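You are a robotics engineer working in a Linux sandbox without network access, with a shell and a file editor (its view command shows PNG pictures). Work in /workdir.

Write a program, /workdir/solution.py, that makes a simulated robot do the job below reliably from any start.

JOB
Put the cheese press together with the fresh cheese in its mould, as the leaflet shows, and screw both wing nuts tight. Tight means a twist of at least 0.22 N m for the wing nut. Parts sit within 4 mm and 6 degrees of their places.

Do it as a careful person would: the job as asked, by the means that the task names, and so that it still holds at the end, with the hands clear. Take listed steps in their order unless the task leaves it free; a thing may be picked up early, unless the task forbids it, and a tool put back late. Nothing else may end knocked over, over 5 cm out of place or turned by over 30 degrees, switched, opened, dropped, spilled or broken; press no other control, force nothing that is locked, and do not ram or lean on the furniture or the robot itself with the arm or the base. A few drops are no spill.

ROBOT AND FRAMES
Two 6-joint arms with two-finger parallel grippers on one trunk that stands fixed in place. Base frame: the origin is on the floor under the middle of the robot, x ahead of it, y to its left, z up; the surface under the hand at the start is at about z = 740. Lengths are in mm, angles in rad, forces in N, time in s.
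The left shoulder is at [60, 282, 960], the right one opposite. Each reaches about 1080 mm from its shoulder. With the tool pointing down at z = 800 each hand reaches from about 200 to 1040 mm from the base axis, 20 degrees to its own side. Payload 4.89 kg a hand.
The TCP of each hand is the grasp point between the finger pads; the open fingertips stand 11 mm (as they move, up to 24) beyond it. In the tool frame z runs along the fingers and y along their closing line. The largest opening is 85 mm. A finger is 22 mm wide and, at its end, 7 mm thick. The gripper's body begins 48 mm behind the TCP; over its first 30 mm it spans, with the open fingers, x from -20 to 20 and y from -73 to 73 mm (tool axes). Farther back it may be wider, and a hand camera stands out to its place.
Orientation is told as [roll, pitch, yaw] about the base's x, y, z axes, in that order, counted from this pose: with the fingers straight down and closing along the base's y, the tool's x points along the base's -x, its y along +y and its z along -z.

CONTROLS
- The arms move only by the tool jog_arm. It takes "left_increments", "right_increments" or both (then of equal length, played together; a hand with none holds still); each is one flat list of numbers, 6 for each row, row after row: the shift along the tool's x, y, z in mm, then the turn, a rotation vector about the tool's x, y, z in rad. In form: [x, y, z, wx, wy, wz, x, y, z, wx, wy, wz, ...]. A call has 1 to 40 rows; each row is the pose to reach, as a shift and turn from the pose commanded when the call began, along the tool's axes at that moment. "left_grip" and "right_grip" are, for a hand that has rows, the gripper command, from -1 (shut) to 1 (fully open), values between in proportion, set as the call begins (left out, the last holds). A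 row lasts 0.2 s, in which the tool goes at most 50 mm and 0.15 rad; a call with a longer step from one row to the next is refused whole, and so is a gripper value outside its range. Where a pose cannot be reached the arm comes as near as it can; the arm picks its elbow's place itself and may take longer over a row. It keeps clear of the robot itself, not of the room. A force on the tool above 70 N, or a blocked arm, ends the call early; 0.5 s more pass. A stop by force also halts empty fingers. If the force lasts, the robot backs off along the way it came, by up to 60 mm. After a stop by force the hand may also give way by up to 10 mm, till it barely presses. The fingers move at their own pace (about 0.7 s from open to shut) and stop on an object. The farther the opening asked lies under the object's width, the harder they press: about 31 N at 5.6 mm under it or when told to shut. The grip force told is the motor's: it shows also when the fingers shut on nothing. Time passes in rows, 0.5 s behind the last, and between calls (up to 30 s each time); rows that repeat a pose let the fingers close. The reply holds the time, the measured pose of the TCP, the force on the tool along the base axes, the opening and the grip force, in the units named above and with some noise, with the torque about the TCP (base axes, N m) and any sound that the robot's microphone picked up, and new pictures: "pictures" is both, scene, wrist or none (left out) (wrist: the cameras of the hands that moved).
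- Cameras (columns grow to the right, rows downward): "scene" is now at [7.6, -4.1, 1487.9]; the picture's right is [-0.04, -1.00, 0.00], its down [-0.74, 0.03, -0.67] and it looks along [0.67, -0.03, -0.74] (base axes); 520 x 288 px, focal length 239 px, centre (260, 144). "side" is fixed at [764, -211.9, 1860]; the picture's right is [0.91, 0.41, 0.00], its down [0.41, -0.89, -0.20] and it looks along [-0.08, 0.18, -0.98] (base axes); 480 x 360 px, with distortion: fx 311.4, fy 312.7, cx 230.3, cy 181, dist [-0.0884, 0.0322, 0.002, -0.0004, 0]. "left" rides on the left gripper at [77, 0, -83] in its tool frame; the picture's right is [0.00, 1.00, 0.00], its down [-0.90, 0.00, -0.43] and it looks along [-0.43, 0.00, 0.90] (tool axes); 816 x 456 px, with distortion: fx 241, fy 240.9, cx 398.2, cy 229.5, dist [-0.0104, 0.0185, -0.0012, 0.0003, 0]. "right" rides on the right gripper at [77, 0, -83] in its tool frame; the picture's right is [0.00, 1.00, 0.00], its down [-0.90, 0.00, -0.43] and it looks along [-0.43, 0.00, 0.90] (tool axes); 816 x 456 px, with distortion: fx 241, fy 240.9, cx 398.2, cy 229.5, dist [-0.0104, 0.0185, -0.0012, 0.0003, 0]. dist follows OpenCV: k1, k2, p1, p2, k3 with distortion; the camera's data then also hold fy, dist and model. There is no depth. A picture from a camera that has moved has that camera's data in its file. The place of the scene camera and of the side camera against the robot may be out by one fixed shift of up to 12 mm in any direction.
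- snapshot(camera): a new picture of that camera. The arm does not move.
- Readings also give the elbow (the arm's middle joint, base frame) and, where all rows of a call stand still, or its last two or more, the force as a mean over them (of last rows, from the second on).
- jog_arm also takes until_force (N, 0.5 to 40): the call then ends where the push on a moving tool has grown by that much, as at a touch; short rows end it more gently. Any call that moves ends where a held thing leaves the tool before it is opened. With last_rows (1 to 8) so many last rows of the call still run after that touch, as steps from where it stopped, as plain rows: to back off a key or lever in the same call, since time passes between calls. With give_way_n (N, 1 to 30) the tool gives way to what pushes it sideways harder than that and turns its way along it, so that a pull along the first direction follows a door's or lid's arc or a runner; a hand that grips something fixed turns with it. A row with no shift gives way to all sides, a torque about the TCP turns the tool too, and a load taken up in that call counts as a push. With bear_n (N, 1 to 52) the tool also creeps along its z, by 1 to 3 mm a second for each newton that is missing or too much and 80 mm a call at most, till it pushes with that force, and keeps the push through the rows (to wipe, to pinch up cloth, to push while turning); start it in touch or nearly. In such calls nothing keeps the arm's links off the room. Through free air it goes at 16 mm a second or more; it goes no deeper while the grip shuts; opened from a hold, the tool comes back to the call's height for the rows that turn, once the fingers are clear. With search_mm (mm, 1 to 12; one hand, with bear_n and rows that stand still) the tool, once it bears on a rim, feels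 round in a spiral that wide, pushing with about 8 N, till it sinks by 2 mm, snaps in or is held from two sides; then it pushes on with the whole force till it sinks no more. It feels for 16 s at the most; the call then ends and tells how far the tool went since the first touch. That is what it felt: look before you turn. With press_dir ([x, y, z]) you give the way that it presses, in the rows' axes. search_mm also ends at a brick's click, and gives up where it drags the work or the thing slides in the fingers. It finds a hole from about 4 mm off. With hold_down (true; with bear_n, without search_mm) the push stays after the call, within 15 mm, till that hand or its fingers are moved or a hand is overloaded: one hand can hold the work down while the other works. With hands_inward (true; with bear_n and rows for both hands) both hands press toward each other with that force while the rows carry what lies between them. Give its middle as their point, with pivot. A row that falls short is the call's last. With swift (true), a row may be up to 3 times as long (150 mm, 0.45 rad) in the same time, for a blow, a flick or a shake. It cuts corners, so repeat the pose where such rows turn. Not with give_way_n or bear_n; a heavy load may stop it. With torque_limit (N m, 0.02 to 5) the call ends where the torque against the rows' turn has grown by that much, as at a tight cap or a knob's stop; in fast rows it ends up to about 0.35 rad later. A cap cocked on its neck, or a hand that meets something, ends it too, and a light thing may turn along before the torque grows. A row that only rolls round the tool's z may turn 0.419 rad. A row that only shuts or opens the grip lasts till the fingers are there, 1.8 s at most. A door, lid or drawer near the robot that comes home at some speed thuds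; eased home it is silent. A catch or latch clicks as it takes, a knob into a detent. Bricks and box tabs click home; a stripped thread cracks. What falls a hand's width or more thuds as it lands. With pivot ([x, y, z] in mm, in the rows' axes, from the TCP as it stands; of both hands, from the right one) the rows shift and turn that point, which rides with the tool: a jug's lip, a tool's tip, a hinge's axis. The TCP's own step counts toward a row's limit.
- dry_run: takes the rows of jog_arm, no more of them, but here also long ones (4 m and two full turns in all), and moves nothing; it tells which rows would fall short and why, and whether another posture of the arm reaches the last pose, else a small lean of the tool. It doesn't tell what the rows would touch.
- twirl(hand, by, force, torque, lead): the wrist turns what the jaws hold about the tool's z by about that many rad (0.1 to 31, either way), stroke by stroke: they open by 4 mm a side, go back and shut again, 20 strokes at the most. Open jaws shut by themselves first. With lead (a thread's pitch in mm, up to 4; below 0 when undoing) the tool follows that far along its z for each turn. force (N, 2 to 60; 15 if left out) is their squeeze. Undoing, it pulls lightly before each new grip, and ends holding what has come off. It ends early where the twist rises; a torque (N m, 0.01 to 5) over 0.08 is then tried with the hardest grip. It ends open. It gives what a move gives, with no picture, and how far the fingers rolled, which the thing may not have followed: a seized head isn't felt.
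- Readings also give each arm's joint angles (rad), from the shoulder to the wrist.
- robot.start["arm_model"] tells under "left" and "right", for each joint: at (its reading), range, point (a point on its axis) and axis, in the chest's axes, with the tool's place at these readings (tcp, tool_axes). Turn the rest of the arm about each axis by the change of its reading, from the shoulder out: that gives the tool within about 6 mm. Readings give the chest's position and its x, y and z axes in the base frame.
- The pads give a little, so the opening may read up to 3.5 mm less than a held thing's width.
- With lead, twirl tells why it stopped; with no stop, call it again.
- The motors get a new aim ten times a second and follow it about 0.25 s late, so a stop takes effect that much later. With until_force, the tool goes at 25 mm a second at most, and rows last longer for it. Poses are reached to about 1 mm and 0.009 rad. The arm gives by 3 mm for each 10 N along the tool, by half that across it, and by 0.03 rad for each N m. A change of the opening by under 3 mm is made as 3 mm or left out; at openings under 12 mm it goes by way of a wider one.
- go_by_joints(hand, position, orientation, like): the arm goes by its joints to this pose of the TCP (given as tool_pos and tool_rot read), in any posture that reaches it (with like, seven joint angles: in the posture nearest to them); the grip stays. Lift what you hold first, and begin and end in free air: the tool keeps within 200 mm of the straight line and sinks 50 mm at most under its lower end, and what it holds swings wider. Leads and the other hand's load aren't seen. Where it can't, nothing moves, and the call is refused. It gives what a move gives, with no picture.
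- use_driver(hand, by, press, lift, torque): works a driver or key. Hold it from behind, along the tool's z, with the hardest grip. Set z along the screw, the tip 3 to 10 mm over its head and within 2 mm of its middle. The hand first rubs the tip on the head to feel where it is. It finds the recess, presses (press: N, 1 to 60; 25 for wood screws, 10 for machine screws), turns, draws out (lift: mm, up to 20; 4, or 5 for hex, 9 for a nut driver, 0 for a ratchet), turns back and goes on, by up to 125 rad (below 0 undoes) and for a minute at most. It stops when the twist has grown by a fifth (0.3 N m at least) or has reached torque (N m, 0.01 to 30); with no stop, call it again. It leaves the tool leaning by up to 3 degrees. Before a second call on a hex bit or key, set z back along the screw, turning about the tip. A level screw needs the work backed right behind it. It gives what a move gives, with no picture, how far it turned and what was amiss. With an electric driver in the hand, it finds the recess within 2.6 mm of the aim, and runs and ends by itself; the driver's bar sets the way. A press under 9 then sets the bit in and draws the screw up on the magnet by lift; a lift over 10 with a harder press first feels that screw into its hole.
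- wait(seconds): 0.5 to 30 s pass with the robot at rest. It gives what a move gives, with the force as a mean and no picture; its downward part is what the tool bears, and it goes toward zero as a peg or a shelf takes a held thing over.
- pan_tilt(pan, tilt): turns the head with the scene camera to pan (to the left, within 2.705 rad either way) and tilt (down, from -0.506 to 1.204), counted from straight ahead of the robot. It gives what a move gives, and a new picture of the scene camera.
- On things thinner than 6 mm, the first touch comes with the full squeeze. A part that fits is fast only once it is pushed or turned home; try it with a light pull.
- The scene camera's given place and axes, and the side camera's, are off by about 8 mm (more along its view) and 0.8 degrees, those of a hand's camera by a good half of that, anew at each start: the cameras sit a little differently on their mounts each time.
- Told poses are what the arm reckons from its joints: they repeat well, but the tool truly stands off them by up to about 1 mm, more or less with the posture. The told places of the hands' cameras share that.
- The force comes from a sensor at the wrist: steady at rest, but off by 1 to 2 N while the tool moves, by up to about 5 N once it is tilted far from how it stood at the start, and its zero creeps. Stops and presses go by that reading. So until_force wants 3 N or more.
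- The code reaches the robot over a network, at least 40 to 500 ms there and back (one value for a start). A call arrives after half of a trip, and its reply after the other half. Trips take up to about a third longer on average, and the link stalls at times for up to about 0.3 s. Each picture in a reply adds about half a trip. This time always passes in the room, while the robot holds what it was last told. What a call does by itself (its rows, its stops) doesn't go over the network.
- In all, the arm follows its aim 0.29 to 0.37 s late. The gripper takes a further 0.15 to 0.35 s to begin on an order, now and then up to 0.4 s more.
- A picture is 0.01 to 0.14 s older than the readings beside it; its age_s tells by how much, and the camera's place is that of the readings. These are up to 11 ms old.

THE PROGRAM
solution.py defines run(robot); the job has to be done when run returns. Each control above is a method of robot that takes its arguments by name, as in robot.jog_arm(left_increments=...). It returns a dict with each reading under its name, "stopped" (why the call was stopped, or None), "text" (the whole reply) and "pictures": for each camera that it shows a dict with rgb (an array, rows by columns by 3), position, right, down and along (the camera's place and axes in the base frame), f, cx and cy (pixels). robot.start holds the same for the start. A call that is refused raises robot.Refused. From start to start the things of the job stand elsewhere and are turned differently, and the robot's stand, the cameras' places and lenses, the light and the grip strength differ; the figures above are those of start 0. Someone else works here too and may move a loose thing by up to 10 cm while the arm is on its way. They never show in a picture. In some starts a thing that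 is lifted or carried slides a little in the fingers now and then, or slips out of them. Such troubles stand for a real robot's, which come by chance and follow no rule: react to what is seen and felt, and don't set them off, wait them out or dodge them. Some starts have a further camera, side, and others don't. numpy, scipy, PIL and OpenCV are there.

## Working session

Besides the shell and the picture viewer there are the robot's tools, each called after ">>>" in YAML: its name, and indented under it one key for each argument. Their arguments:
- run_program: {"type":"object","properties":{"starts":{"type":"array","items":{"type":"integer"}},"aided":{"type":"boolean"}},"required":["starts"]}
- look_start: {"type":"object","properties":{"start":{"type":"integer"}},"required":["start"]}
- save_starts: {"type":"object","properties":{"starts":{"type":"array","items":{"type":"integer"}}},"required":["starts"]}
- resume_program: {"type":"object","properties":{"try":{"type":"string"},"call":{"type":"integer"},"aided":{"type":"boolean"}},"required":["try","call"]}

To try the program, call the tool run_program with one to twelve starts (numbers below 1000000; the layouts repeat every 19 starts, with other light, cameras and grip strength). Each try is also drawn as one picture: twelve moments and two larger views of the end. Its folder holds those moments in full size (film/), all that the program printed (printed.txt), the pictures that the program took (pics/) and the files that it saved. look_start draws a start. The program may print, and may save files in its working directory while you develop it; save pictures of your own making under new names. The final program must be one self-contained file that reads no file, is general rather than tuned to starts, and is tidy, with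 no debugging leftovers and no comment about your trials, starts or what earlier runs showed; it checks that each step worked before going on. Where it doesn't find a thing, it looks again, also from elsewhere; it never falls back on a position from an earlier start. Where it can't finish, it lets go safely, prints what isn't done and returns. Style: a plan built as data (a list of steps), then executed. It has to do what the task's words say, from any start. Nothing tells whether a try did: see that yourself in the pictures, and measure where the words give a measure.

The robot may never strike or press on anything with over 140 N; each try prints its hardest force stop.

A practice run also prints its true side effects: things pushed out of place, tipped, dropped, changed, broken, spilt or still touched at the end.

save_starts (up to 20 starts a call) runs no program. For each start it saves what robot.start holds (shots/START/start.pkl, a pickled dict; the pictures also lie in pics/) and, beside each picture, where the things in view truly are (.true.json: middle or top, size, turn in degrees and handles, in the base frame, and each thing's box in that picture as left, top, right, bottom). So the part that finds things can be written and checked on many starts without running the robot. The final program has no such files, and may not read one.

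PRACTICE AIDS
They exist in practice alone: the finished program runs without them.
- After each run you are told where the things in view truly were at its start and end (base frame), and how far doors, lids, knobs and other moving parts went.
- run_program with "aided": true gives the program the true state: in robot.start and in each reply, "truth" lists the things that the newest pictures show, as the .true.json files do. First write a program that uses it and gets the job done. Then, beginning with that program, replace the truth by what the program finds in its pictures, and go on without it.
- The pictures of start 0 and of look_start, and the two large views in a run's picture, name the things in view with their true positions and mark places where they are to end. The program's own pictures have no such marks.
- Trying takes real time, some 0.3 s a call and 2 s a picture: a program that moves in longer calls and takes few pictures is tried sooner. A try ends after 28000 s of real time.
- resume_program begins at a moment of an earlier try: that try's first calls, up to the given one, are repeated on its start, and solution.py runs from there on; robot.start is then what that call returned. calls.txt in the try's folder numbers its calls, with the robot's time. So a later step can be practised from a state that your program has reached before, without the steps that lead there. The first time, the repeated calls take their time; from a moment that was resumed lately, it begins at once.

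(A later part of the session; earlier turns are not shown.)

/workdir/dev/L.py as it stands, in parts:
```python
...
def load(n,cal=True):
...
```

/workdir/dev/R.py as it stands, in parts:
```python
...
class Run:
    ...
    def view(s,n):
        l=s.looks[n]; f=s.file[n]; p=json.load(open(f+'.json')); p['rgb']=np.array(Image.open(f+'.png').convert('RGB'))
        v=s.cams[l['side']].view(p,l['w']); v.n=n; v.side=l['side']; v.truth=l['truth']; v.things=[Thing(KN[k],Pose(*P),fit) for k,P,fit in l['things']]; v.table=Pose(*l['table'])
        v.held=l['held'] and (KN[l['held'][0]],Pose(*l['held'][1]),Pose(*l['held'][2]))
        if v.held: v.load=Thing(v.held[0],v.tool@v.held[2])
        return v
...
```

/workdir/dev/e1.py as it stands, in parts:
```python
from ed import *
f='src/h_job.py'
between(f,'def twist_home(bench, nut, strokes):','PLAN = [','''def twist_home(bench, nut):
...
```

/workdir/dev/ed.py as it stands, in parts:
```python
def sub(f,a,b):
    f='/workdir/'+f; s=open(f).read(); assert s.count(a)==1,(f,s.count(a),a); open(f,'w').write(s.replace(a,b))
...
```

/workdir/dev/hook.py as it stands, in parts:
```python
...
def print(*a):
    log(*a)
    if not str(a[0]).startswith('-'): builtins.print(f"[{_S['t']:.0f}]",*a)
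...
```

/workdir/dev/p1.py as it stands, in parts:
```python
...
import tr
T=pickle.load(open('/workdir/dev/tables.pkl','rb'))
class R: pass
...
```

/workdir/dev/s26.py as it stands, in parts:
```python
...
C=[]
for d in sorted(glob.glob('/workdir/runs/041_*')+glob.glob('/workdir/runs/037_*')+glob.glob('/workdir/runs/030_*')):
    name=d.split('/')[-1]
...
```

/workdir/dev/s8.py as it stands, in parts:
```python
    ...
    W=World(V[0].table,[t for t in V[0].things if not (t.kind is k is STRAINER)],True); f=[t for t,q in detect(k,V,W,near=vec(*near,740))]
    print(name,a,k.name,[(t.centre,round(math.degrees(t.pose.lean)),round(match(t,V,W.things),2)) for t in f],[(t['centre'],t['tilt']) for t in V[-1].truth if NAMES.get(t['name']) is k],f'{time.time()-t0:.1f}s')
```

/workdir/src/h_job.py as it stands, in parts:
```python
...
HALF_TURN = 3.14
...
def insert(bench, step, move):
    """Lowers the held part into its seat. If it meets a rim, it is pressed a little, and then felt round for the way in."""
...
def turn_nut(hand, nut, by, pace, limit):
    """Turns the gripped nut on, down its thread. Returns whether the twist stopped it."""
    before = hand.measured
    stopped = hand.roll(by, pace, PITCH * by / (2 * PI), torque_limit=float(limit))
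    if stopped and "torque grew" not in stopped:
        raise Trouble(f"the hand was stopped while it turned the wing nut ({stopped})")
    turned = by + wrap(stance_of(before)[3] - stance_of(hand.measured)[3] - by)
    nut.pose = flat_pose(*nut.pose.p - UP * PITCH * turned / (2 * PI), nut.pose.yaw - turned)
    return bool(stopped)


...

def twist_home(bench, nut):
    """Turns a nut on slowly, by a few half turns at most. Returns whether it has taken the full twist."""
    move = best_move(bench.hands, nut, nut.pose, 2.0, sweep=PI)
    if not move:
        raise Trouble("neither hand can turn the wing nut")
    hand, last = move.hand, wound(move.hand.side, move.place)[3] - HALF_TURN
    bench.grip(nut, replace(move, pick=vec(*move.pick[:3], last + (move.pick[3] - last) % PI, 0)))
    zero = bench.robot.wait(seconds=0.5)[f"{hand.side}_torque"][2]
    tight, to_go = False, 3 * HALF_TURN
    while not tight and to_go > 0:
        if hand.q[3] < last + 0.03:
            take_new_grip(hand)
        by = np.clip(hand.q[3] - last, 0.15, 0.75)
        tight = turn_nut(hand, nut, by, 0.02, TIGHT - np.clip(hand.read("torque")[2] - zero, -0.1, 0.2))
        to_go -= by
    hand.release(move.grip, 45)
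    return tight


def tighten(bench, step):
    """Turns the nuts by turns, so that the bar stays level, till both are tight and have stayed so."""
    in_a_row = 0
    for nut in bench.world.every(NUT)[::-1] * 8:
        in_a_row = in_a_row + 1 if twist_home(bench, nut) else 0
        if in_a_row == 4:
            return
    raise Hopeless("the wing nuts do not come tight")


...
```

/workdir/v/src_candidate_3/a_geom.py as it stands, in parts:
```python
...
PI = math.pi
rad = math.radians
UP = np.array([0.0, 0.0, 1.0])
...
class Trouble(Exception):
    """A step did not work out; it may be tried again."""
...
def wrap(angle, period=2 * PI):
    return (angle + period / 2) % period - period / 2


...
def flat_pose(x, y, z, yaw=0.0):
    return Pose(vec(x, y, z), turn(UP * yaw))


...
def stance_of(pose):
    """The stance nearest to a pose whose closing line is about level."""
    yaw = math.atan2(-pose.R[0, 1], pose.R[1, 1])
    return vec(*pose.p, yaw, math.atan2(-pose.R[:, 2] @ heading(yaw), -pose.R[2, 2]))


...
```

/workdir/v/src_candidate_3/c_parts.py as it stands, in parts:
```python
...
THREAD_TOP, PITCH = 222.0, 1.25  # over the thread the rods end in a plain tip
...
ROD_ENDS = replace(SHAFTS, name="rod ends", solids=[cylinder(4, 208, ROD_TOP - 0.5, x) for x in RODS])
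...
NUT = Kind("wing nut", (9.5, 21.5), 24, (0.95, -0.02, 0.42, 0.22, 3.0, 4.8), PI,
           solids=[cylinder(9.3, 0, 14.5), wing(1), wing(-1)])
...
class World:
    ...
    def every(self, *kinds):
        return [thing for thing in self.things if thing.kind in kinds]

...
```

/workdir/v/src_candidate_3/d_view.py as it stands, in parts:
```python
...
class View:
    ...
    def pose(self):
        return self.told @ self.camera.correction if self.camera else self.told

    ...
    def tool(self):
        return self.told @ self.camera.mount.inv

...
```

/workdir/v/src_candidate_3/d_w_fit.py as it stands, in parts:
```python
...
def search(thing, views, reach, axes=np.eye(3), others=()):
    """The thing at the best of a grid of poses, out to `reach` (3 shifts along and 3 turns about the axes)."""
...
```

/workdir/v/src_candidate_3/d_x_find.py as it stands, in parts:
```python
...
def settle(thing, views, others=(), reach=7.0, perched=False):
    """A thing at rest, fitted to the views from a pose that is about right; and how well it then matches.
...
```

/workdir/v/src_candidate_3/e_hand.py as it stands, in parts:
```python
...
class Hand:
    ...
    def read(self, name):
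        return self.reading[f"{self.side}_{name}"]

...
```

View /workdir/runs/043_start318/film.png

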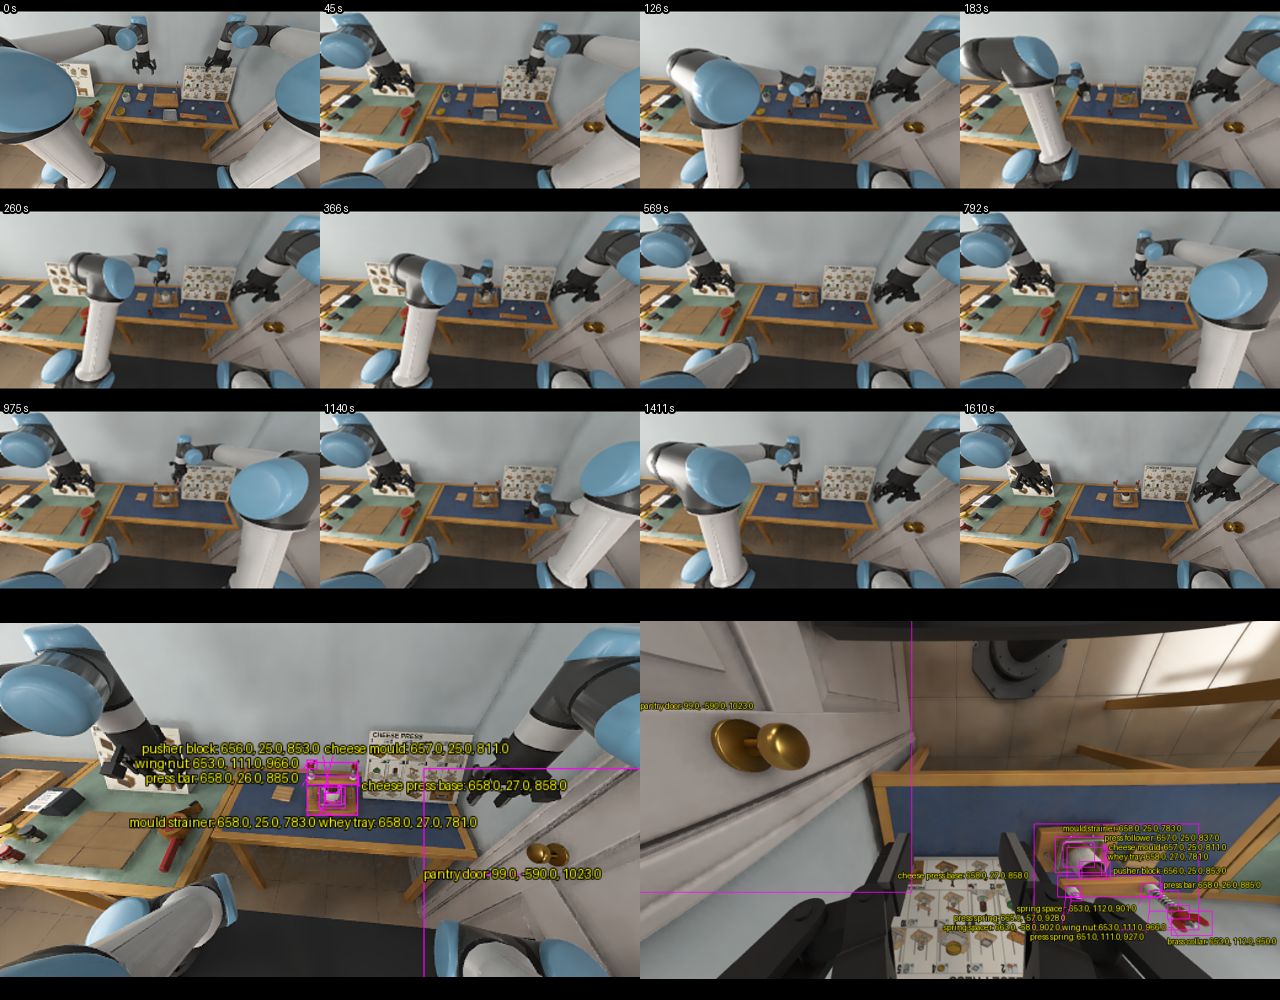

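>>> run_program:
  starts: [324,325,326,327,328,329,330]

```text
start 324: the program ran to its end; ended at 1515 s after 688 calls; force stops 0; side effects: none; picture: runs/044_start324/film.png
truly, at the start (base frame, mm): cheese press base middle [565.0, -25.0, 858.0], turned 93.0 degrees; whey tray middle [762.0, -98.0, 750.0], turned -121.0 degrees; mould strainer middle [566.0, 162.0, 749.0], turned -2.0 degrees; cheese mould middle [684.0, 314.0, 772.0], turned -100.0 degrees; fresh cheese middle [694.0, 38.0, 761.0], turned -96.0 degrees; press follower middle [812.0, 224.0, 757.0], turned -131.0 degrees; pusher block middle [644.0, -234.0, 763.0], turned -79.0 degrees; press bar middle [499.0, -308.0, 749.0], turned -89.0 degrees; spring spacer middle [568.0, -294.0, 747.0], turned 85.0 degrees; press spring middle [654.0, -516.0, 759.0], turned -128.0 degrees; brass collar middle [638.0, -376.0, 744.0], turned 143.0 degrees; spring spacer middle [644.0, -173.0, 747.0], turned 168.0 degrees; press spring middle [658.0, -577.0, 759.0], turned -30.0 degrees; brass collar middle [617.0, -462.0, 744.0], turned 101.0 degrees; wing nut middle [554.0, -486.0, 749.0], turned -46.0 degrees; wing nut middle [510.0, -566.0, 749.0], turned -165.0 degrees
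truly, at the end (base frame, mm): cheese press base middle [558.0, -20.0, 858.0], turned 88.0 degrees; whey tray middle [558.0, -20.0, 781.0], turned 179.0 degrees; mould strainer middle [557.0, -19.0, 783.0], turned -14.0 degrees; cheese mould middle [556.0, -19.0, 811.0], turned -104.0 degrees; fresh cheese middle [557.0, -19.0, 799.0], turned -66.0 degrees; press follower middle [557.0, -19.0, 837.0], turned -134.0 degrees; pusher block middle [557.0, -18.0, 853.0], turned -97.0 degrees; press bar middle [558.0, -20.0, 885.0], turned -92.0 degrees; spring spacer middle [561.0, 65.0, 901.0], turned 78.0 degrees; press spring middle [555.0, -107.0, 927.0], turned -136.0 degrees; brass collar middle [556.0, -106.0, 950.0], turned 136.0 degrees; spring spacer middle [556.0, -106.0, 901.0], turned 161.0 degrees; press spring middle [558.0, 64.0, 927.0], turned -56.0 degrees; brass collar middle [560.0, 65.0, 950.0], turned 74.0 degrees; wing nut middle [556.0, -105.0, 966.0], turned 146.0 degrees; wing nut middle [561.0, 65.0, 966.0], turned 141.0 degrees
- look the table over
- see that the base stands within reach
- set the whey tray between the pins of the base
  trouble: it has slipped out of the fingers
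  trouble: the whey tray is no longer where it was seen
- set the strainer into the tray
- stand the mould in the strainer
- put the cheese into the mould
- lay the follower on the cheese
- set the pusher block over the follower's knob
- slide the bar down both rods
- slide a spacer onto a rod
- slide a spacer onto a rod
- slide a spring onto a rod
- slide a spring onto a rod
- slide a collar onto a rod
- slide a collar onto a rod
- screw a wing nut down a rod
- screw a wing nut down a rod
- tighten both wing nuts
- take the hands clear
The press is put together and both wing nuts are tight.

start 325: the program ran to its end; ended at 1590 s after 681 calls; force stops 0; side effects: none; picture: runs/044_start325/film.png
truly, at the start (base frame, mm): cheese press base middle [739.0, -9.0, 858.0], turned 1.0 degrees; whey tray middle [589.0, 250.0, 750.0], turned -80.0 degrees; mould strainer middle [560.0, 378.0, 749.0], turned -107.0 degrees; cheese mould middle [773.0, 358.0, 772.0], turned -37.0 degrees; fresh cheese middle [771.0, 131.0, 768.0], turned 119.0 degrees; press follower middle [888.0, 326.0, 757.0], turned 34.0 degrees; pusher block middle [682.0, -265.0, 763.0], turned -62.0 degrees; press bar middle [527.0, -243.0, 749.0], turned 83.0 degrees; spring spacer middle [663.0, -133.0, 747.0], turned 140.0 degrees; press spring middle [560.0, -107.0, 759.0], turned -163.0 degrees; brass collar middle [620.0, -405.0, 744.0], turned -85.0 degrees; spring spacer middle [549.0, 11.0, 747.0], turned -145.0 degrees; press spring middle [569.0, -404.0, 759.0], turned 114.0 degrees; brass collar middle [684.0, -408.0, 744.0], turned -148.0 degrees; wing nut middle [696.0, -454.0, 749.0], turned -178.0 degrees; wing nut middle [591.0, -511.0, 749.0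], turned -41.0 degrees
truly, at the end (base frame, mm): cheese press base middle [707.0, -10.0, 858.0], turned 2.0 degrees; whey tray middle [708.0, -10.0, 781.0], turned -87.0 degrees; mould strainer middle [710.0, -10.0, 783.0], turned -103.0 degrees; cheese mould middle [708.0, -10.0, 811.0], turned -35.0 degrees; fresh cheese middle [708.0, -11.0, 800.0], turned 77.0 degrees; press follower middle [707.0, -11.0, 838.0], turned 79.0 degrees; pusher block middle [707.0, -10.0, 854.0], turned -62.0 degrees; press bar middle [707.0, -10.0, 886.0], turned 2.0 degrees; spring spacer middle [792.0, -7.0, 902.0], turned 126.0 degrees; press spring middle [793.0, -5.0, 927.0], turned 141.0 degrees; brass collar middle [622.0, -14.0, 950.0], turned -101.0 degrees; spring spacer middle [622.0, -13.0, 901.0], turned -145.0 degrees; press spring middle [621.0, -13.0, 927.0], turned 109.0 degrees; brass collar middle [792.0, -7.0, 950.0], turned -104.0 degrees; wing nut middle [792.0, -6.0, 966.0], turned 105.0 degrees; wing nut middle [622.0, -13.0, 966.0], turned -45.0 degrees
- look the table over
- see that the base stands within reach
- set the whey tray between the pins of the base
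- set the strainer into the tray
- stand the mould in the strainer
- put the cheese into the mould
- lay the follower on the cheese
- set the pusher block over the follower's knob
- slide the bar down both rods
- slide a spacer onto a rod
- slide a spacer onto a rod
- slide a spring onto a rod
- slide a spring onto a rod
- slide a collar onto a rod
- slide a collar onto a rod
- screw a wing nut down a rod
- screw a wing nut down a rod
- tighten both wing nuts
- take the hands clear
The press is put together and both wing nuts are tight.

start 326: the program ran to its end; ended at 1559 s after 696 calls; force stops 0; side effects: none; picture: runs/044_start326/film.png
truly, at the start (base frame, mm): cheese press base middle [651.0, 33.0, 858.0], turned -84.0 degrees; whey tray middle [556.0, 285.0, 750.0], turned 67.0 degrees; mould strainer middle [534.0, 438.0, 749.0], turned -177.0 degrees; cheese mould middle [834.0, 292.0, 772.0], turned -24.0 degrees; fresh cheese middle [804.0, -33.0, 761.0], turned -129.0 degrees; press follower middle [720.0, 389.0, 757.0], turned -16.0 degrees; pusher block middle [591.0, -242.0, 763.0], turned 70.0 degrees; press bar middle [496.0, -245.0, 749.0], turned -91.0 degrees; spring spacer middle [494.0, -427.0, 747.0], turned 19.0 degrees; press spring middle [567.0, -384.0, 759.0], turned 10.0 degrees; brass collar middle [489.0, -37.0, 744.0], turned -152.0 degrees; spring spacer middle [642.0, -312.0, 747.0], turned 152.0 degrees; press spring middle [568.0, -439.0, 759.0], turned 41.0 degrees; brass collar middle [571.0, -338.0, 744.0], turned 78.0 degrees; wing nut middle [578.0, -169.0, 749.0], turned 173.0 degrees; wing nut middle [647.0, -168.0, 749.0], turned -134.0 degrees
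truly, at the end (base frame, mm): cheese press base middle [647.0, 34.0, 858.0], turned -84.0 degrees; whey tray middle [647.0, 33.0, 781.0], turned 6.0 degrees; mould strainer middle [648.0, 32.0, 783.0], turned -179.0 degrees; cheese mould middle [647.0, 31.0, 811.0], turned 23.0 degrees; fresh cheese middle [647.0, 32.0, 800.0], turned -113.0 degrees; press follower middle [647.0, 30.0, 838.0], turned -14.0 degrees; pusher block middle [647.0, 31.0, 853.0], turned 69.0 degrees; press bar middle [647.0, 34.0, 885.0], turned -85.0 degrees; spring spacer middle [639.0, 119.0, 901.0], turned -10.0 degrees; press spring middle [656.0, -49.0, 928.0], turned 38.0 degrees; brass collar middle [657.0, -51.0, 950.0], turned -156.0 degrees; spring spacer middle [655.0, -50.0, 902.0], turned 154.0 degrees; press spring middle [637.0, 119.0, 927.0], turned 69.0 degrees; brass collar middle [638.0, 118.0, 950.0], turned 59.0 degrees; wing nut middle [656.0, -50.0, 966.0], turned 0.0 degrees; wing nut middle [639.0, 119.0, 966.0], turned -63.0 degrees
- look the table over
- see that the base stands within reach
- set the whey tray between the pins of the base
- set the strainer into the tray
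- stand the mould in the strainer
- put the cheese into the mould
- lay the follower on the cheese
- set the pusher block over the follower's knob
- slide the bar down both rods
- slide a spacer onto a rod
- slide a spacer onto a rod
  trouble: the spacer is no longer where it was seen
- slide a spring onto a rod
- slide a spring onto a rod
- slide a collar onto a rod
- slide a collar onto a rod
- screw a wing nut down a rod
- screw a wing nut down a rod
- tighten both wing nuts
- take the hands clear
The press is put together and both wing nuts are tight.

start 327: the program ran to its end; ended at 1441 s after 692 calls; force stops 0; side effects: none; picture: runs/044_start327/film.png
truly, at the start (base frame, mm): cheese press base middle [732.0, 44.0, 858.0], turned -44.0 degrees; whey tray middle [542.0, 277.0, 750.0], turned -90.0 degrees; mould strainer middle [637.0, 418.0, 749.0], turned 175.0 degrees; cheese mould middle [824.0, 244.0, 772.0], turned 39.0 degrees; fresh cheese middle [513.0, 141.0, 761.0], turned 9.0 degrees; press follower middle [824.0, 386.0, 757.0], turned -7.0 degrees; pusher block middle [525.0, 31.0, 763.0], turned 51.0 degrees; press bar middle [523.0, -230.0, 749.0], turned -82.0 degrees; spring spacer middle [636.0, -167.0, 747.0], turned 166.0 degrees; press spring middle [461.0, -227.0, 759.0], turned -120.0 degrees; brass collar middle [462.0, 60.0, 744.0], turned -173.0 degrees; spring spacer middle [616.0, -118.0, 747.0], turned -1.0 degrees; press spring middle [530.0, -79.0, 759.0], turned -31.0 degrees; brass collar middle [621.0, -323.0, 744.0], turned -85.0 degrees; wing nut middle [562.0, -492.0, 749.0], turned -6.0 degrees; wing nut middle [625.0, -269.0, 749.0], turned -14.0 degrees
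truly, at the end (base frame, mm): cheese press base middle [732.0, 42.0, 858.0], turned -45.0 degrees; whey tray middle [731.0, 42.0, 781.0], turned -45.0 degrees; mould strainer middle [732.0, 40.0, 783.0], turned 173.0 degrees; cheese mould middle [732.0, 41.0, 811.0], turned -7.0 degrees; fresh cheese middle [731.0, 41.0, 799.0], turned 8.0 degrees; press follower middle [731.0, 41.0, 837.0], turned -37.0 degrees; pusher block middle [730.0, 42.0, 853.0], turned 51.0 degrees; press bar middle [732.0, 42.0, 885.0], turned -45.0 degrees; spring spacer middle [672.0, 103.0, 901.0], turned 161.0 degrees; press spring middle [671.0, 100.0, 927.0], turned -129.0 degrees; brass collar middle [792.0, -17.0, 950.0], turned -176.0 degrees; spring spacer middle [792.0, -18.0, 902.0], turned -2.0 degrees; press spring middle [791.0, -17.0, 928.0], turned -50.0 degrees; brass collar middle [672.0, 103.0, 950.0], turned -63.0 degrees; wing nut middle [672.0, 103.0, 966.0], turned 179.0 degrees; wing nut middle [792.0, -18.0, 966.0], turned -17.0 degrees
- look the table over
- see that the base stands within reach
- set the whey tray between the pins of the base
- set the strainer into the tray
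- stand the mould in the strainer
- put the cheese into the mould
- lay the follower on the cheese
- set the pusher block over the follower's knob
- slide the bar down both rods
- slide a spacer onto a rod
- slide a spacer onto a rod
- slide a spring onto a rod
- slide a spring onto a rod
- slide a collar onto a rod
- slide a collar onto a rod
- screw a wing nut down a rod
- screw a wing nut down a rod
  trouble: the wing nut is no longer where it was seen
- tighten both wing nuts
- take the hands clear
The press is put together and both wing nuts are tight.

start 328: the program ran to its end; ended at 1535 s after 654 calls; force stops 0; side effects: none; picture: runs/044_start328/film.png
truly, at the start (base frame, mm): cheese press base middle [755.0, -35.0, 858.0], turned 91.0 degrees; whey tray middle [548.0, 94.0, 750.0], turned -115.0 degrees; mould strainer middle [528.0, 339.0, 749.0], turned -105.0 degrees; cheese mould middle [677.0, 280.0, 772.0], turned 122.0 degrees; fresh cheese middle [695.0, 165.0, 771.0], turned -92.0 degrees; press follower middle [794.0, 286.0, 757.0], turned -141.0 degrees; pusher block middle [482.0, -497.0, 763.0], turned 68.0 degrees; press bar middle [506.0, -115.0, 749.0], turned 86.0 degrees; spring spacer middle [616.0, -487.0, 747.0], turned 135.0 degrees; press spring middle [551.0, -587.0, 759.0], turned -111.0 degrees; brass collar middle [523.0, -368.0, 744.0], turned 116.0 degrees; spring spacer middle [599.0, -41.0, 747.0], turned -175.0 degrees; press spring middle [489.0, -287.0, 759.0], turned -166.0 degrees; brass collar middle [656.0, -199.0, 744.0], turned 90.0 degrees; wing nut middle [604.0, -395.0, 749.0], turned 72.0 degrees; wing nut middle [609.0, -195.0, 749.0], turned -95.0 degrees
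truly, at the end (base frame, mm): cheese press base middle [753.0, -24.0, 858.0], turned 94.0 degrees; whey tray middle [753.0, -23.0, 781.0], turned -86.0 degrees; mould strainer middle [752.0, -23.0, 783.0], turned -100.0 degrees; cheese mould middle [753.0, -23.0, 811.0], turned 125.0 degrees; fresh cheese middle [751.0, -23.0, 800.0], turned -89.0 degrees; press follower middle [752.0, -24.0, 838.0], turned -140.0 degrees; pusher block middle [752.0, -23.0, 854.0], turned -160.0 degrees; press bar middle [753.0, -24.0, 886.0], turned 93.0 degrees; spring spacer middle [747.0, 61.0, 902.0], turned 137.0 degrees; press spring middle [747.0, 61.0, 928.0], turned -45.0 degrees; brass collar middle [748.0, 62.0, 950.0], turned 117.0 degrees; spring spacer middle [758.0, -109.0, 901.0], turned -178.0 degrees; press spring middle [757.0, -108.0, 927.0], turned -164.0 degrees; brass collar middle [758.0, -109.0, 950.0], turned 96.0 degrees; wing nut middle [748.0, 61.0, 966.0], turned -11.0 degrees; wing nut middle [758.0, -108.0, 966.0], turned -147.0 degrees
- look the table over
- see that the base stands within reach
- set the whey tray between the pins of the base
- set the strainer into the tray
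- stand the mould in the strainer
- put the cheese into the mould
- lay the follower on the cheese
- set the pusher block over the follower's knob
- slide the bar down both rods
- slide a spacer onto a rod
- slide a spacer onto a rod
- slide a spring onto a rod
- slide a spring onto a rod
- slide a collar onto a rod
- slide a collar onto a rod
- screw a wing nut down a rod
- screw a wing nut down a rod
- tighten both wing nuts
  trouble: the wing nut lies otherwise than it seemed
- take the hands clear
The press is put together and both wing nuts are tight.

start 329: the program ran to its end; ended at 1627 s after 736 calls; force stops 0; side effects: none; picture: runs/044_start329/film.png
truly, at the start (base frame, mm): cheese press base middle [700.0, -15.0, 858.0], turned -90.0 degrees; whey tray middle [589.0, 231.0, 750.0], turned -105.0 degrees; mould strainer middle [658.0, 384.0, 749.0], turned 166.0 degrees; cheese mould middle [892.0, 383.0, 772.0], turned 148.0 degrees; fresh cheese middle [778.0, 337.0, 761.0], turned 136.0 degrees; press follower middle [864.0, 154.0, 757.0], turned -45.0 degrees; pusher block middle [844.0, -9.0, 763.0], turned -175.0 degrees; press bar middle [514.0, -421.0, 749.0], turned 90.0 degrees; spring spacer middle [584.0, 37.0, 747.0], turned -129.0 degrees; press spring middle [503.0, -180.0, 759.0], turned 151.0 degrees; brass collar middle [636.0, -167.0, 744.0], turned -87.0 degrees; spring spacer middle [536.0, -266.0, 747.0], turned -13.0 degrees; press spring middle [578.0, -333.0, 759.0], turned -146.0 degrees; brass collar middle [587.0, -147.0, 744.0], turned -170.0 degrees; wing nut middle [652.0, -489.0, 749.0], turned 85.0 degrees; wing nut middle [591.0, -265.0, 749.0], turned 10.0 degrees
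truly, at the end (base frame, mm): cheese press base middle [699.0, -15.0, 858.0], turned -90.0 degrees; whey tray middle [698.0, -15.0, 781.0], turned -90.0 degrees; mould strainer middle [698.0, -14.0, 784.0], turned 169.0 degrees; cheese mould middle [698.0, -14.0, 812.0], turned 103.0 degrees; fresh cheese middle [698.0, -13.0, 801.0], turned 140.0 degrees; press follower middle [698.0, -15.0, 839.0], turned -45.0 degrees; pusher block middle [699.0, -15.0, 855.0], turned -177.0 degrees; press bar middle [699.0, -15.0, 887.0], turned 90.0 degrees; spring spacer middle [698.0, -100.0, 903.0], turned -135.0 degrees; press spring middle [697.0, -100.0, 929.0], turned 151.0 degrees; brass collar middle [698.0, -100.0, 952.0], turned -90.0 degrees; spring spacer middle [699.0, 71.0, 903.0], turned -17.0 degrees; press spring middle [697.0, 70.0, 929.0], turned -146.0 degrees; brass collar middle [699.0, 71.0, 952.0], turned -171.0 degrees; wing nut middle [699.0, 70.0, 968.0], turned 169.0 degrees; wing nut middle [699.0, -100.0, 968.0], turned 1.0 degrees
- look the table over
- see that the base stands within reach
- set the whey tray between the pins of the base
- set the strainer into the tray
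- stand the mould in the strainer
- put the cheese into the mould
- lay the follower on the cheese
  trouble: the follower was not between the fingers (8 mm)
- set the pusher block over the follower's knob
- slide the bar down both rods
- slide a spacer onto a rod
- slide a spacer onto a rod
- slide a spring onto a rod
- slide a spring onto a rod
- slide a collar onto a rod
- slide a collar onto a rod
- screw a wing nut down a rod
- screw a wing nut down a rod
  trouble: no clear way there
  trouble: the hand was stopped while it turned the wing nut (stopped in row 14 (right hand): the held thing left the tool; the commanded pose is now the measured one)
- tighten both wing nuts
  trouble: the wing nut is no longer where it was seen
  trouble: the wing nut is no longer where it was seen
  trouble: the wing nut is no longer where it was seen
  trouble: the wing nut is no longer where it was seen
  trouble: the wing nut is no longer where it was seen
  trouble: the wing nut is no longer where it was seen
  trouble: the wing nut is no longer where it was seen
  trouble: the wing nut is no longer where it was seen
- take the hands clear
Not done: tighten both wing nuts.

start 330: the program ran to its end; ended at 1611 s after 694 calls; force stops 0; side effects: none; picture: runs/044_start330/film.png
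truly, at the start (base frame, mm): cheese press base middle [715.0, -174.0, 858.0], turned 164.0 degrees; whey tray middle [535.0, 36.0, 750.0], turned -127.0 degrees; mould strainer middle [577.0, 214.0, 749.0], turned 129.0 degrees; cheese mould middle [707.0, 169.0, 772.0], turned -114.0 degrees; fresh cheese middle [783.0, 71.0, 761.0], turned 17.0 degrees; press follower middle [768.0, 274.0, 757.0], turned 141.0 degrees; pusher block middle [493.0, -139.0, 763.0], turned 162.0 degrees; press bar middle [480.0, -443.0, 749.0], turned -89.0 degrees; spring spacer middle [543.0, -396.0, 747.0], turned -46.0 degrees; press spring middle [506.0, -706.0, 759.0], turned 85.0 degrees; brass collar middle [535.0, -584.0, 744.0], turned -120.0 degrees; spring spacer middle [485.0, -624.0, 747.0], turned 163.0 degrees; press spring middle [568.0, -308.0, 759.0], turned 35.0 degrees; brass collar middle [623.0, -557.0, 744.0], turned 64.0 degrees; wing nut middle [508.0, -223.0, 749.0], turned 118.0 degrees; wing nut middle [628.0, -641.0, 749.0], turned 99.0 degrees
truly, at the end (base frame, mm): cheese press base middle [719.0, -178.0, 858.0], turned 164.0 degrees; whey tray middle [720.0, -177.0, 781.0], turned -106.0 degrees; mould strainer middle [719.0, -177.0, 783.0], turned 133.0 degrees; cheese mould middle [720.0, -178.0, 811.0], turned -114.0 degrees; fresh cheese middle [721.0, -177.0, 799.0], turned 36.0 degrees; press follower middle [720.0, -179.0, 837.0], turned 7.0 degrees; pusher block middle [719.0, -179.0, 853.0], turned 162.0 degrees; press bar middle [720.0, -178.0, 885.0], turned -17.0 degrees; spring spacer middle [801.0, -203.0, 901.0], turned -46.0 degrees; press spring middle [636.0, -156.0, 927.0], turned 69.0 degrees; brass collar middle [638.0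, -155.0, 950.0], turned -147.0 degrees; spring spacer middle [638.0, -154.0, 901.0], turned 159.0 degrees; brass collar middle [802.0, -202.0, 950.0], turned 64.0 degrees; wing nut middle [801.0, -202.0, 966.0], turned 30.0 degrees; wing nut middle [638.0, -154.0, 966.0], turned -134.0 degrees; red tape gun middle [414.0, 439.0, 769.0], turned 10.0 degrees
- look the table over
- see that the base stands within reach
- set the whey tray between the pins of the base
- set the strainer into the tray
- stand the mould in the strainer
- put the cheese into the mould
- lay the follower on the cheese
- set the pusher block over the follower's knob
- slide the bar down both rods
- slide a spacer onto a rod
- slide a spacer onto a rod
- slide a spring onto a rod
  trouble: the spring is no longer where it was seen
- slide a spring onto a rod
- slide a collar onto a rod
- slide a collar onto a rod
- screw a wing nut down a rod
- screw a wing nut down a rod
- tighten both wing nuts
- take the hands clear
The press is put together and both wing nuts are tight.
```

```bash
cd /workdir; sed -n '575,736p' runs/044_start329/calls.txt | cut -c1-150 | awk 'NR<=6'; wc -l runs/044_start329/calls.txt; grep -n "left the tool" runs/044_start329/calls.txt | cut -c1-200; ls runs/044_start329/pics/*.png | tail -62 | xargs -n1 basename | tr '\n' ' '
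```

```text
575 1229.1 s jog_arm
576 1237.9 s jog_arm
577 1238.2 s snapshot
578 1240.0 s jog_arm
579 1243.5 s jog_arm
580 1245.0 s jog_arm
736 runs/044_start329/calls.txt
485_left.png 487_left.png 494_left.png 503_right.png 505_right.png 512_right.png 514_right.png 516_right.png 565_right.png 567_right.png 577_right.png 585_right.png 587_right.png 595_right.png 603_right.png 605_right.png 612_right.png 620_right.png 622_right.png 630_right.png 637_right.png 639_right.png 646_right.png 648_right.png 650_right.png 696_left.png 698_left.png 702_left.png 704_left.png 706_left.png 709_left.png 712_left.png 716_left.png 718_left.png 720_left.png 723_left.png 725_left.png 729_left.png 731_left.png 733_left.png 736_left.png 738_left.png 742_left.png 744_left.png 746_left.png 750_left.png 752_left.png 756_left.png 758_left.png 760_left.png 763_left.png 765_left.png 769_left.png 771_left.png 773_left.png 776_left.png 778_left.png 782_left.png 784_left.png 786_left.png 790_left.png 792_left.png 
```

```bash
cd /workdir && sed -n '588,665p' runs/044_start329/calls.txt | awk '{printf "%s:%s:%s ", $1,$2,substr($4,1,4)}'; python - <<'E'
import json,cv2,numpy as np
from PIL import Image
d='/workdir/runs/044_start329/pics/'
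T=[]
for n in ('646_right','650_right','696_left','698_left','702_left','704_left'):
    p=json.load(open(d+n+'.json')); im=cv2.imread(d+n+'.png'); print(n,np.round(p['position']),np.round(p['right'],2))
    c=im[90:400,220:580].copy(); cv2.putText(c,n,(4,16),0,.55,(0,255,255),1); T.append(c)
cv2.imwrite('/workdir/v/f329.png',np.vstack([np.hstack(T[:3]),np.hstack(T[3:])]))
E
```

```text
588:1262.1:jog_ 589:1263.6:jog_ 590:1265.6:jog_ 591:1267.3:jog_ 592:1276.3:jog_ 593:1276.7:snap 594:1279.2:jog_ 595:1279.6:snap 596:1281.6:jog_ 597:1281.9:snap 598:1284.1:jog_ 599:1285.7:jog_ 600:1288.2:jog_ 601:1291.3:jog_ 602:1295.9:jog_ 603:1297.6:jog_ 604:1299.1:jog_ 605:1302.3:jog_ 606:1303.8:jog_ 607:1309.0:jog_ 608:1311.0:jog_ 609:1314.1:jog_ 610:1315.7:jog_ 611:1320.0:jog_ 612:1322.0:jog_ 613:1325.1:jog_ 614:1326.7:jog_ 615:1331.0:jog_ 616:1333.9:jog_ 617:1337.1:jog_ 618:1338.6:jog_ 619:1343.8:jog_ 620:1346.2:jog_ 621:1349.4:jog_ 622:1351.1:jog_ 623:1357.1:jog_ 624:1359.9:jog_ 625:1363.0:jog_ 626:1364.8:jog_ 627:1369.9:jog_ 628:1372.5:jog_ 629:1375.6:jog_ 630:1377.2:jog_ 631:1383.5:jog_ 632:1386.1:jog_ 633:1389.2:jog_ 634:1391.0:jog_ 635:1396.5:jog_ 636:1397.9:jog_ 637:1399.7:jog_ 638:1406.7:jog_ 639:1407.9:jog_ 640:1414.5:jog_ 641:1414.8:snap 642:1416.7:jog_ 643:1417.0:snap 644:1418.9:jog_ 645:1421.5:jog_ 646:1423.0:jog_ 647:1423.4:snap 648:1426.7:jog_ 649:1427.0:snap 650:1431.8:jog_ 651:1432.1:snap 652:1439.7:jog_ 653:1443.1:jog_ 654:1443.4:snap 655:1445.4:jog_ 656:1445.7:snap 657:1447.6:jog_ 658:1450.1:jog_ 659:1451.9:jog_ 660:1452.2:snap 661:1455.5:jog_ 662:1455.9:snap 663:1460.6:jog_ 664:1460.9:snap 665:1468.8:jog_ 646_right [ 676.  -20. 1136.] [-0.87 -0.5  -0.  ]
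650_right [ 737.    3. 1114.] [-0.86 -0.5   0.  ]
696_left [ 694.   78. 1140.] [0.87 0.49 0.  ]
698_left [ 662.  135. 1117.] [0.87 0.49 0.  ]
702_left [611. 223. 991.] [ 0.87  0.5  -0.  ]
704_left [523.  70. 992.] [0. 1. 0.]
```

View /workdir/v/f329.png

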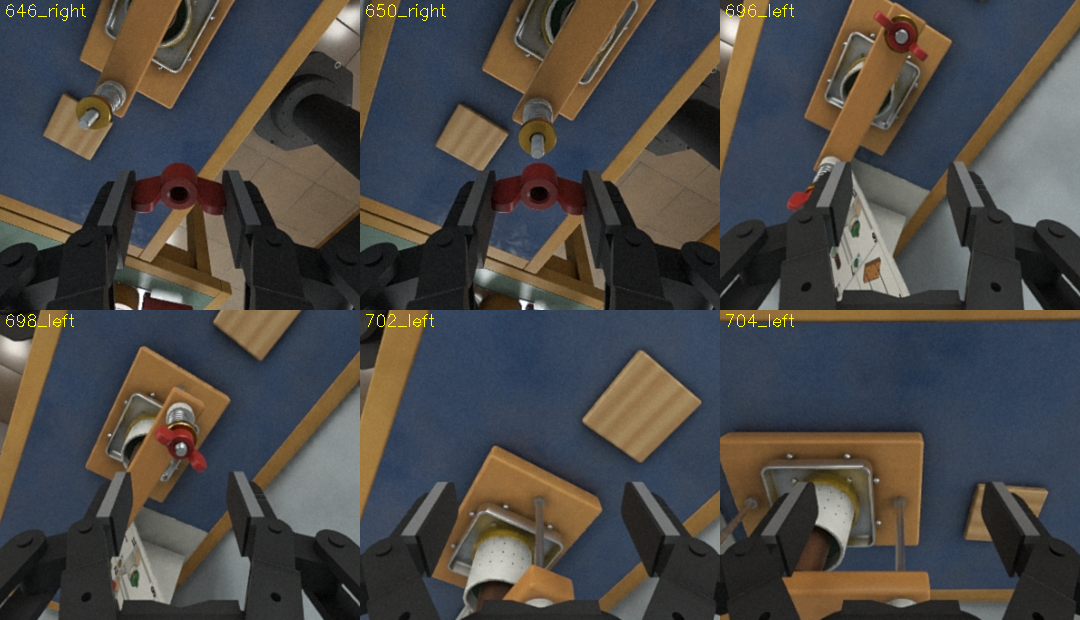

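```bash
cd /workdir && sed -n 1,200p src/d_x_find.py | grep -n "def settle" -A24; for s in 221 201 204; do echo "== $s"; grep -E "\] - (screw|tighten|take)" runs/037_start$s/log.txt | cut -c1-40 | tr '\n' ' '; echo; done; awk -F'[|\\]]' '$2>=545 && $2<=612' runs/037_start221/log.txt | grep -v "refit\|held" | sed 's/stopped in row.*(\(left\|right\) hand)//; s/the commanded pose.*//' | cut -c1-170 | head -24
```

```text
29:def settle(thing, views, others=(), reach=7.0, perched=False):
30-    """A thing at rest, fitted to the views from a pose that is about right; and how well it then matches.
31-
32-    One that may be `perched` on something is free to be higher and to lean."""
33-    kind, views = thing.kind, best_views(thing, views, others)
34-    spin = min(0.2, 1.2 * reach / kind.radius) if kind.symmetry or thing.pose.lean > 0.15 else 0
35-    window, doubt = vec(reach, reach, 4 * perched, 0, 0, spin), vec(reach, reach, 0, 0, 0, spin)
36-    if len(views) > 1:
37-        doubt[2:5] = (2 + 2 * perched, 0.1, 0.1) if perched or kind is CHEESE and not thing.fitted else (1, 0, 0)
38-    guesses, axes = [thing], np.eye(3)
39-    if kind is NUT and lies(thing.pose):  # it may have rolled onto either wing
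40-        axes, doubt[3] = turn(UP * math.atan2(*thing.pose.R[1::-1, 2])), 0.2
41-        level = alike(kind, thing.pose)[0]
42-        guesses = [replace(thing, pose=level @ flat_pose(0, 0, 0, roll)) for roll in (0, 0.35, -0.35)]
43-    fits = [refine(search(guess, views, window, axes, others), views, doubt, axes, others) for guess in guesses]
44-    return max(((fit, match(fit, views, others) or 0.0) for fit in fits), key=lambda pair: pair[1])
45-
46-
47:def settle_askew(thing, views, others):
48-    """Like `settle`, for a thing that may lie on top of another one or lean on it."""
49-    corners = np.vstack([solid.corners for solid in thing.kind.solids] + [circle(min(thing.kind.half), 0)])
50-    ground = thing.pose(corners)[:, 2].min()
51-    poses = [thing.pose.moved(UP * under) for under in (9, 17)]
52-    for lean, bearing in itertools.product((0.12, 0.28, 0.48), np.arange(8) * PI / 4):
53-        pose = nudged(thing.pose, Pose(thing.centre), np.r_[0, 0, 0, heading(bearing) * lean])
54-        poses.append(pose.moved(UP * (ground - pose(corners)[:, 2].min())))
55-    views = best_views(thing, views, others)
56-    fits = [settle(replace(thing, pose=pose), views, others, 11.0, perched=True) for pose in poses]
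57-    return settle(max(fits, key=lambda pair: pair[1])[0], views, others, 3.0, perched=True)
58-
59-
60-def fit_held(thing, views, axes):
61-    """A thing in the fingers, fitted to the views from the pose in which it was taken; it may have slid down since."""
62-    spin, swing = (0.02, 0.2) if thing.kind.symmetry else (0, 0.04)
63-    best = refine(thing, views, vec(1.2, 0.8, 0.6, 0.02, 0.03, spin), axes)
64-    to_beat = 1.15 * (match(best, views) or 0) + 0.03
65-    for depth in np.arange(3, min(thing.kind.height, 25), 7):
66-        lower = replace(thing, pose=thing.pose.moved(-depth * axes[:, 2]))
67-        slid = search(lower, views, vec(2, 0, 4, 0, swing, 0), axes)
68-        slid = refine(slid, views, vec(1.2, 0.8, 4, 0.02, swing, spin), axes, prior=lower.pose)
69-        quality = (match(slid, views) or 0) - 0.008 * depth
70-        if quality > to_beat and (slid.centre - thing.centre) @ axes[:, 2] < 1:
71-            best, to_beat = slid, quality
== 221
[744|404] - screw a wing nut down a rod [918|481] - screw a wing nut down a rod [1113|573] - tighten both wing nuts [1404|661] - take the hands clear 
== 201
[907|373] - screw a wing nut down a rod [1153|465] - screw a wing nut down a rod [1414|558] - tighten both wing nuts [1768|647] - take the hands clear 
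== 204
[705|376] - screw a wing nut down a rod [919|469] - screw a wing nut down a rod [1243|621] - tighten both wing nuts [1515|705] - take the hands clear 
[1113|573] - tighten both wing nuts
[1123|581]   gripped wing nut right w 43.2 f 24.6 at [811.3 -34.7 986.5  -2.1   0. ] place [809.1 -35.5 986.5   1.    0. ] merit -6
[1124|582]    > wait {'seconds': 0.5} pos [810.9 -34.7 986.9] F [-1.4  2.5  1.2] T [-0.1, 0.15, 0.02] w 43.2  
[1239|604]    > jog_arm {'torque_limit': 0.28} pos [811.7 -35.5 986.1] F [0.9 0.9 0.8] T [-0.14, 0.08, -0.06] w 43.2 : the torque grew by the amount asked; 
```

```bash
cd /workdir && cp -r src v/src_candidate_4 && python - <<'E'
import sys; sys.path.insert(0,'/workdir/dev')
from ed import *
sub('src/d_x_find.py','''for roll in (0, 0.35, -0.35)]
''','''for roll in (0, 0.35, -0.35)]
    elif kind is NUT and thing.fitted:  # it may have turned on its rod
        guesses = [replace(thing, pose=thing.pose @ flat_pose(0, 0, 0, yaw)) for yaw in np.arange(-4, 4) * PI / 8]
''')
sub('src/h_job.py','''    if stopped and "torque grew" not in stopped:
        raise Trouble(f"the hand was stopped while it turned the wing nut ({stopped})")
    turned = by + wrap(stance_of(before)[3] - stance_of(hand.measured)[3] - by)
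    nut.pose = flat_pose(*nut.pose.p - UP * PITCH * turned / (2 * PI), nut.pose.yaw - turned)
''','''    turned = by / 2 + wrap(stance_of(before)[3] - stance_of(hand.measured)[3] - by / 2)
    nut.pose = flat_pose(*nut.pose.p - UP * PITCH * turned / (2 * PI), nut.pose.yaw - turned)
    if stopped and "torque grew" not in stopped:
        raise Trouble(f"the hand was stopped while it turned the wing nut ({stopped})")
''')
sub('src/h_job.py','''def twist_home(bench, nut):
    """Turns a nut on slowly, by a few half turns at most. Returns whether it has taken the full twist."""''','''def twist_home(bench, nut, to_go):
    """Turns a nut on slowly, by so much at most. Returns whether it has taken the full twist."""''')
sub('src/h_job.py','''    tight, to_go = False, 3 * HALF_TURN
    while not tight and to_go > 0:''','''    tight = False
    while not tight and to_go > 0.1:''')
sub('src/h_job.py','''by = np.clip(hand.q[3] - last, 0.15, 0.75)''','''by = np.clip(min(hand.q[3] - last, to_go), 0.15, 0.75)''')
sub('src/h_job.py','''    """Turns the nuts by turns, so that the bar stays level, till both are tight and have stayed so."""
    in_a_row = 0
    for nut in bench.world.every(NUT)[::-1] * 8:
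        in_a_row = in_a_row + 1 if twist_home(bench, nut) else 0
        if in_a_row == 4:
            return
''','''    """Turns each nut in turn a little past the other, till both are tight and have stayed so. A bar that came down
    askew would push the stack aside."""
    other, nut = sorted(bench.world.every(NUT), key=lambda nut: nut.pose.p[2])
    lag = nut.pose.p[2] - other.pose.p[2]
    to_go, in_a_row = HALF_TURN / 2 + (2 * PI * lag / PITCH if lag > PITCH else 0), 0
    for _ in range(40):
        in_a_row = in_a_row + 1 if twist_home(bench, nut, to_go) else 0
        if in_a_row == 4:
            return
        nut, other, to_go = other, nut, HALF_TURN
''')
E
dev/mk.sh
cat > dev/s29.py <<'E'
from R import *
import re,time
for d in sorted(glob.glob('/workdir/runs/037_*')):
    r=Run(d.split('/')[-1]); log=open(d+'/log.txt').read(); n0=int(re.search(r'\|(\d+)\] - tighten',log).group(1)); ns=[n for n in r.looks if n>n0]; out=[]
    for a,b in zip(ns[::2],ns[1::2]):
        V=[r.view(a),r.view(b)]; v=V[-1]; nut=min([t for t in v.things if t.kind is NUT],key=lambda t:np.linalg.norm((t.centre-v.tool.p)[:2]))
        tr=min([x for x in v.truth if x['name']=='wing nut'],key=lambda x:np.linalg.norm(nut.centre-x['centre'])); others=[t for t in v.things if t is not nut and t.kind is not ROD_ENDS]
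        for wrong in (0,0.8,1.37):
            t0=time.time(); s,q=settle(replace(nut,pose=nut.pose@flat_pose(0,0,0,wrong)),V,others,5.0)
            out.append(f"{math.degrees(wrap(s.pose.yaw-rad(tr['yaw'])-PI/2,PI)):.0f}/{np.linalg.norm(s.centre-tr['centre']):.1f}/{q:.2f}")
    print(d[-3:],*out,f'{time.time()-t0:.1f}s')
E
cd dev && OMP_NUM_THREADS=1 python s29.py
```

```text
201 -1/1.3/0.42 -2/1.1/0.42 -1/1.3/0.42 2/2.1/0.50 2/2.1/0.50 2/2.1/0.50 -1/1.3/0.43 -1/1.3/0.43 -1/1.3/0.43 0/2.6/0.40 0/2.6/0.40 0/2.6/0.40 0.3s
202 0/1.3/0.50 -0/1.3/0.49 0/1.3/0.50 2/0.9/0.48 0/2.2/0.47 2/0.9/0.47 4/1.4/0.40 0/1.6/0.36 0/1.6/0.37 3/1.1/0.47 3/1.1/0.47 3/1.1/0.47 0.3s
204 0/0.9/0.39 -0/0.9/0.40 -0/0.9/0.40 0/1.9/0.54 1/1.8/0.55 0/1.8/0.54 0/1.4/0.51 0/1.5/0.51 0/1.5/0.51 1/1.5/0.50 1/1.5/0.50 1/1.5/0.50 0.3s
221 2/2.1/0.48 2/2.1/0.47 2/2.1/0.48 0/1.3/0.49 0/1.3/0.49 0/1.3/0.49 -0/1.3/0.66 -0/1.3/0.66 -0/1.3/0.66 -0/1.1/0.50 -0/1.1/0.49 -0/1.1/0.50 0.3s
```

```bash
cd /workdir; grep -n "^SURE\|STILL_THERE =\|STILL_THERE," src/*.py | head -3; for d in runs/037_* runs/029_* runs/027_*; do awk '/- tighten/{f=1} f&&/refit wing nut/' $d/log.txt | grep -o "q \[[^]]*\]" | tr '\n' ' '; done | python -c "
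import sys,re
q=sorted(max(map(float,m.split(','))) for m in re.findall(r'\[([^]]+)\]',sys.stdin.read())); print(len(q),q[:12])"
```

```text
src/d_x_find.py:5:SURE = 0.42        # the least match that counts as seen,
src/d_x_find.py:6:STILL_THERE = 0.3  # and the least that confirms a thing where it is expected
85 [0.37, 0.42, 0.43, 0.45, 0.45, 0.46, 0.46, 0.47, 0.47, 0.47, 0.47, 0.47]
```

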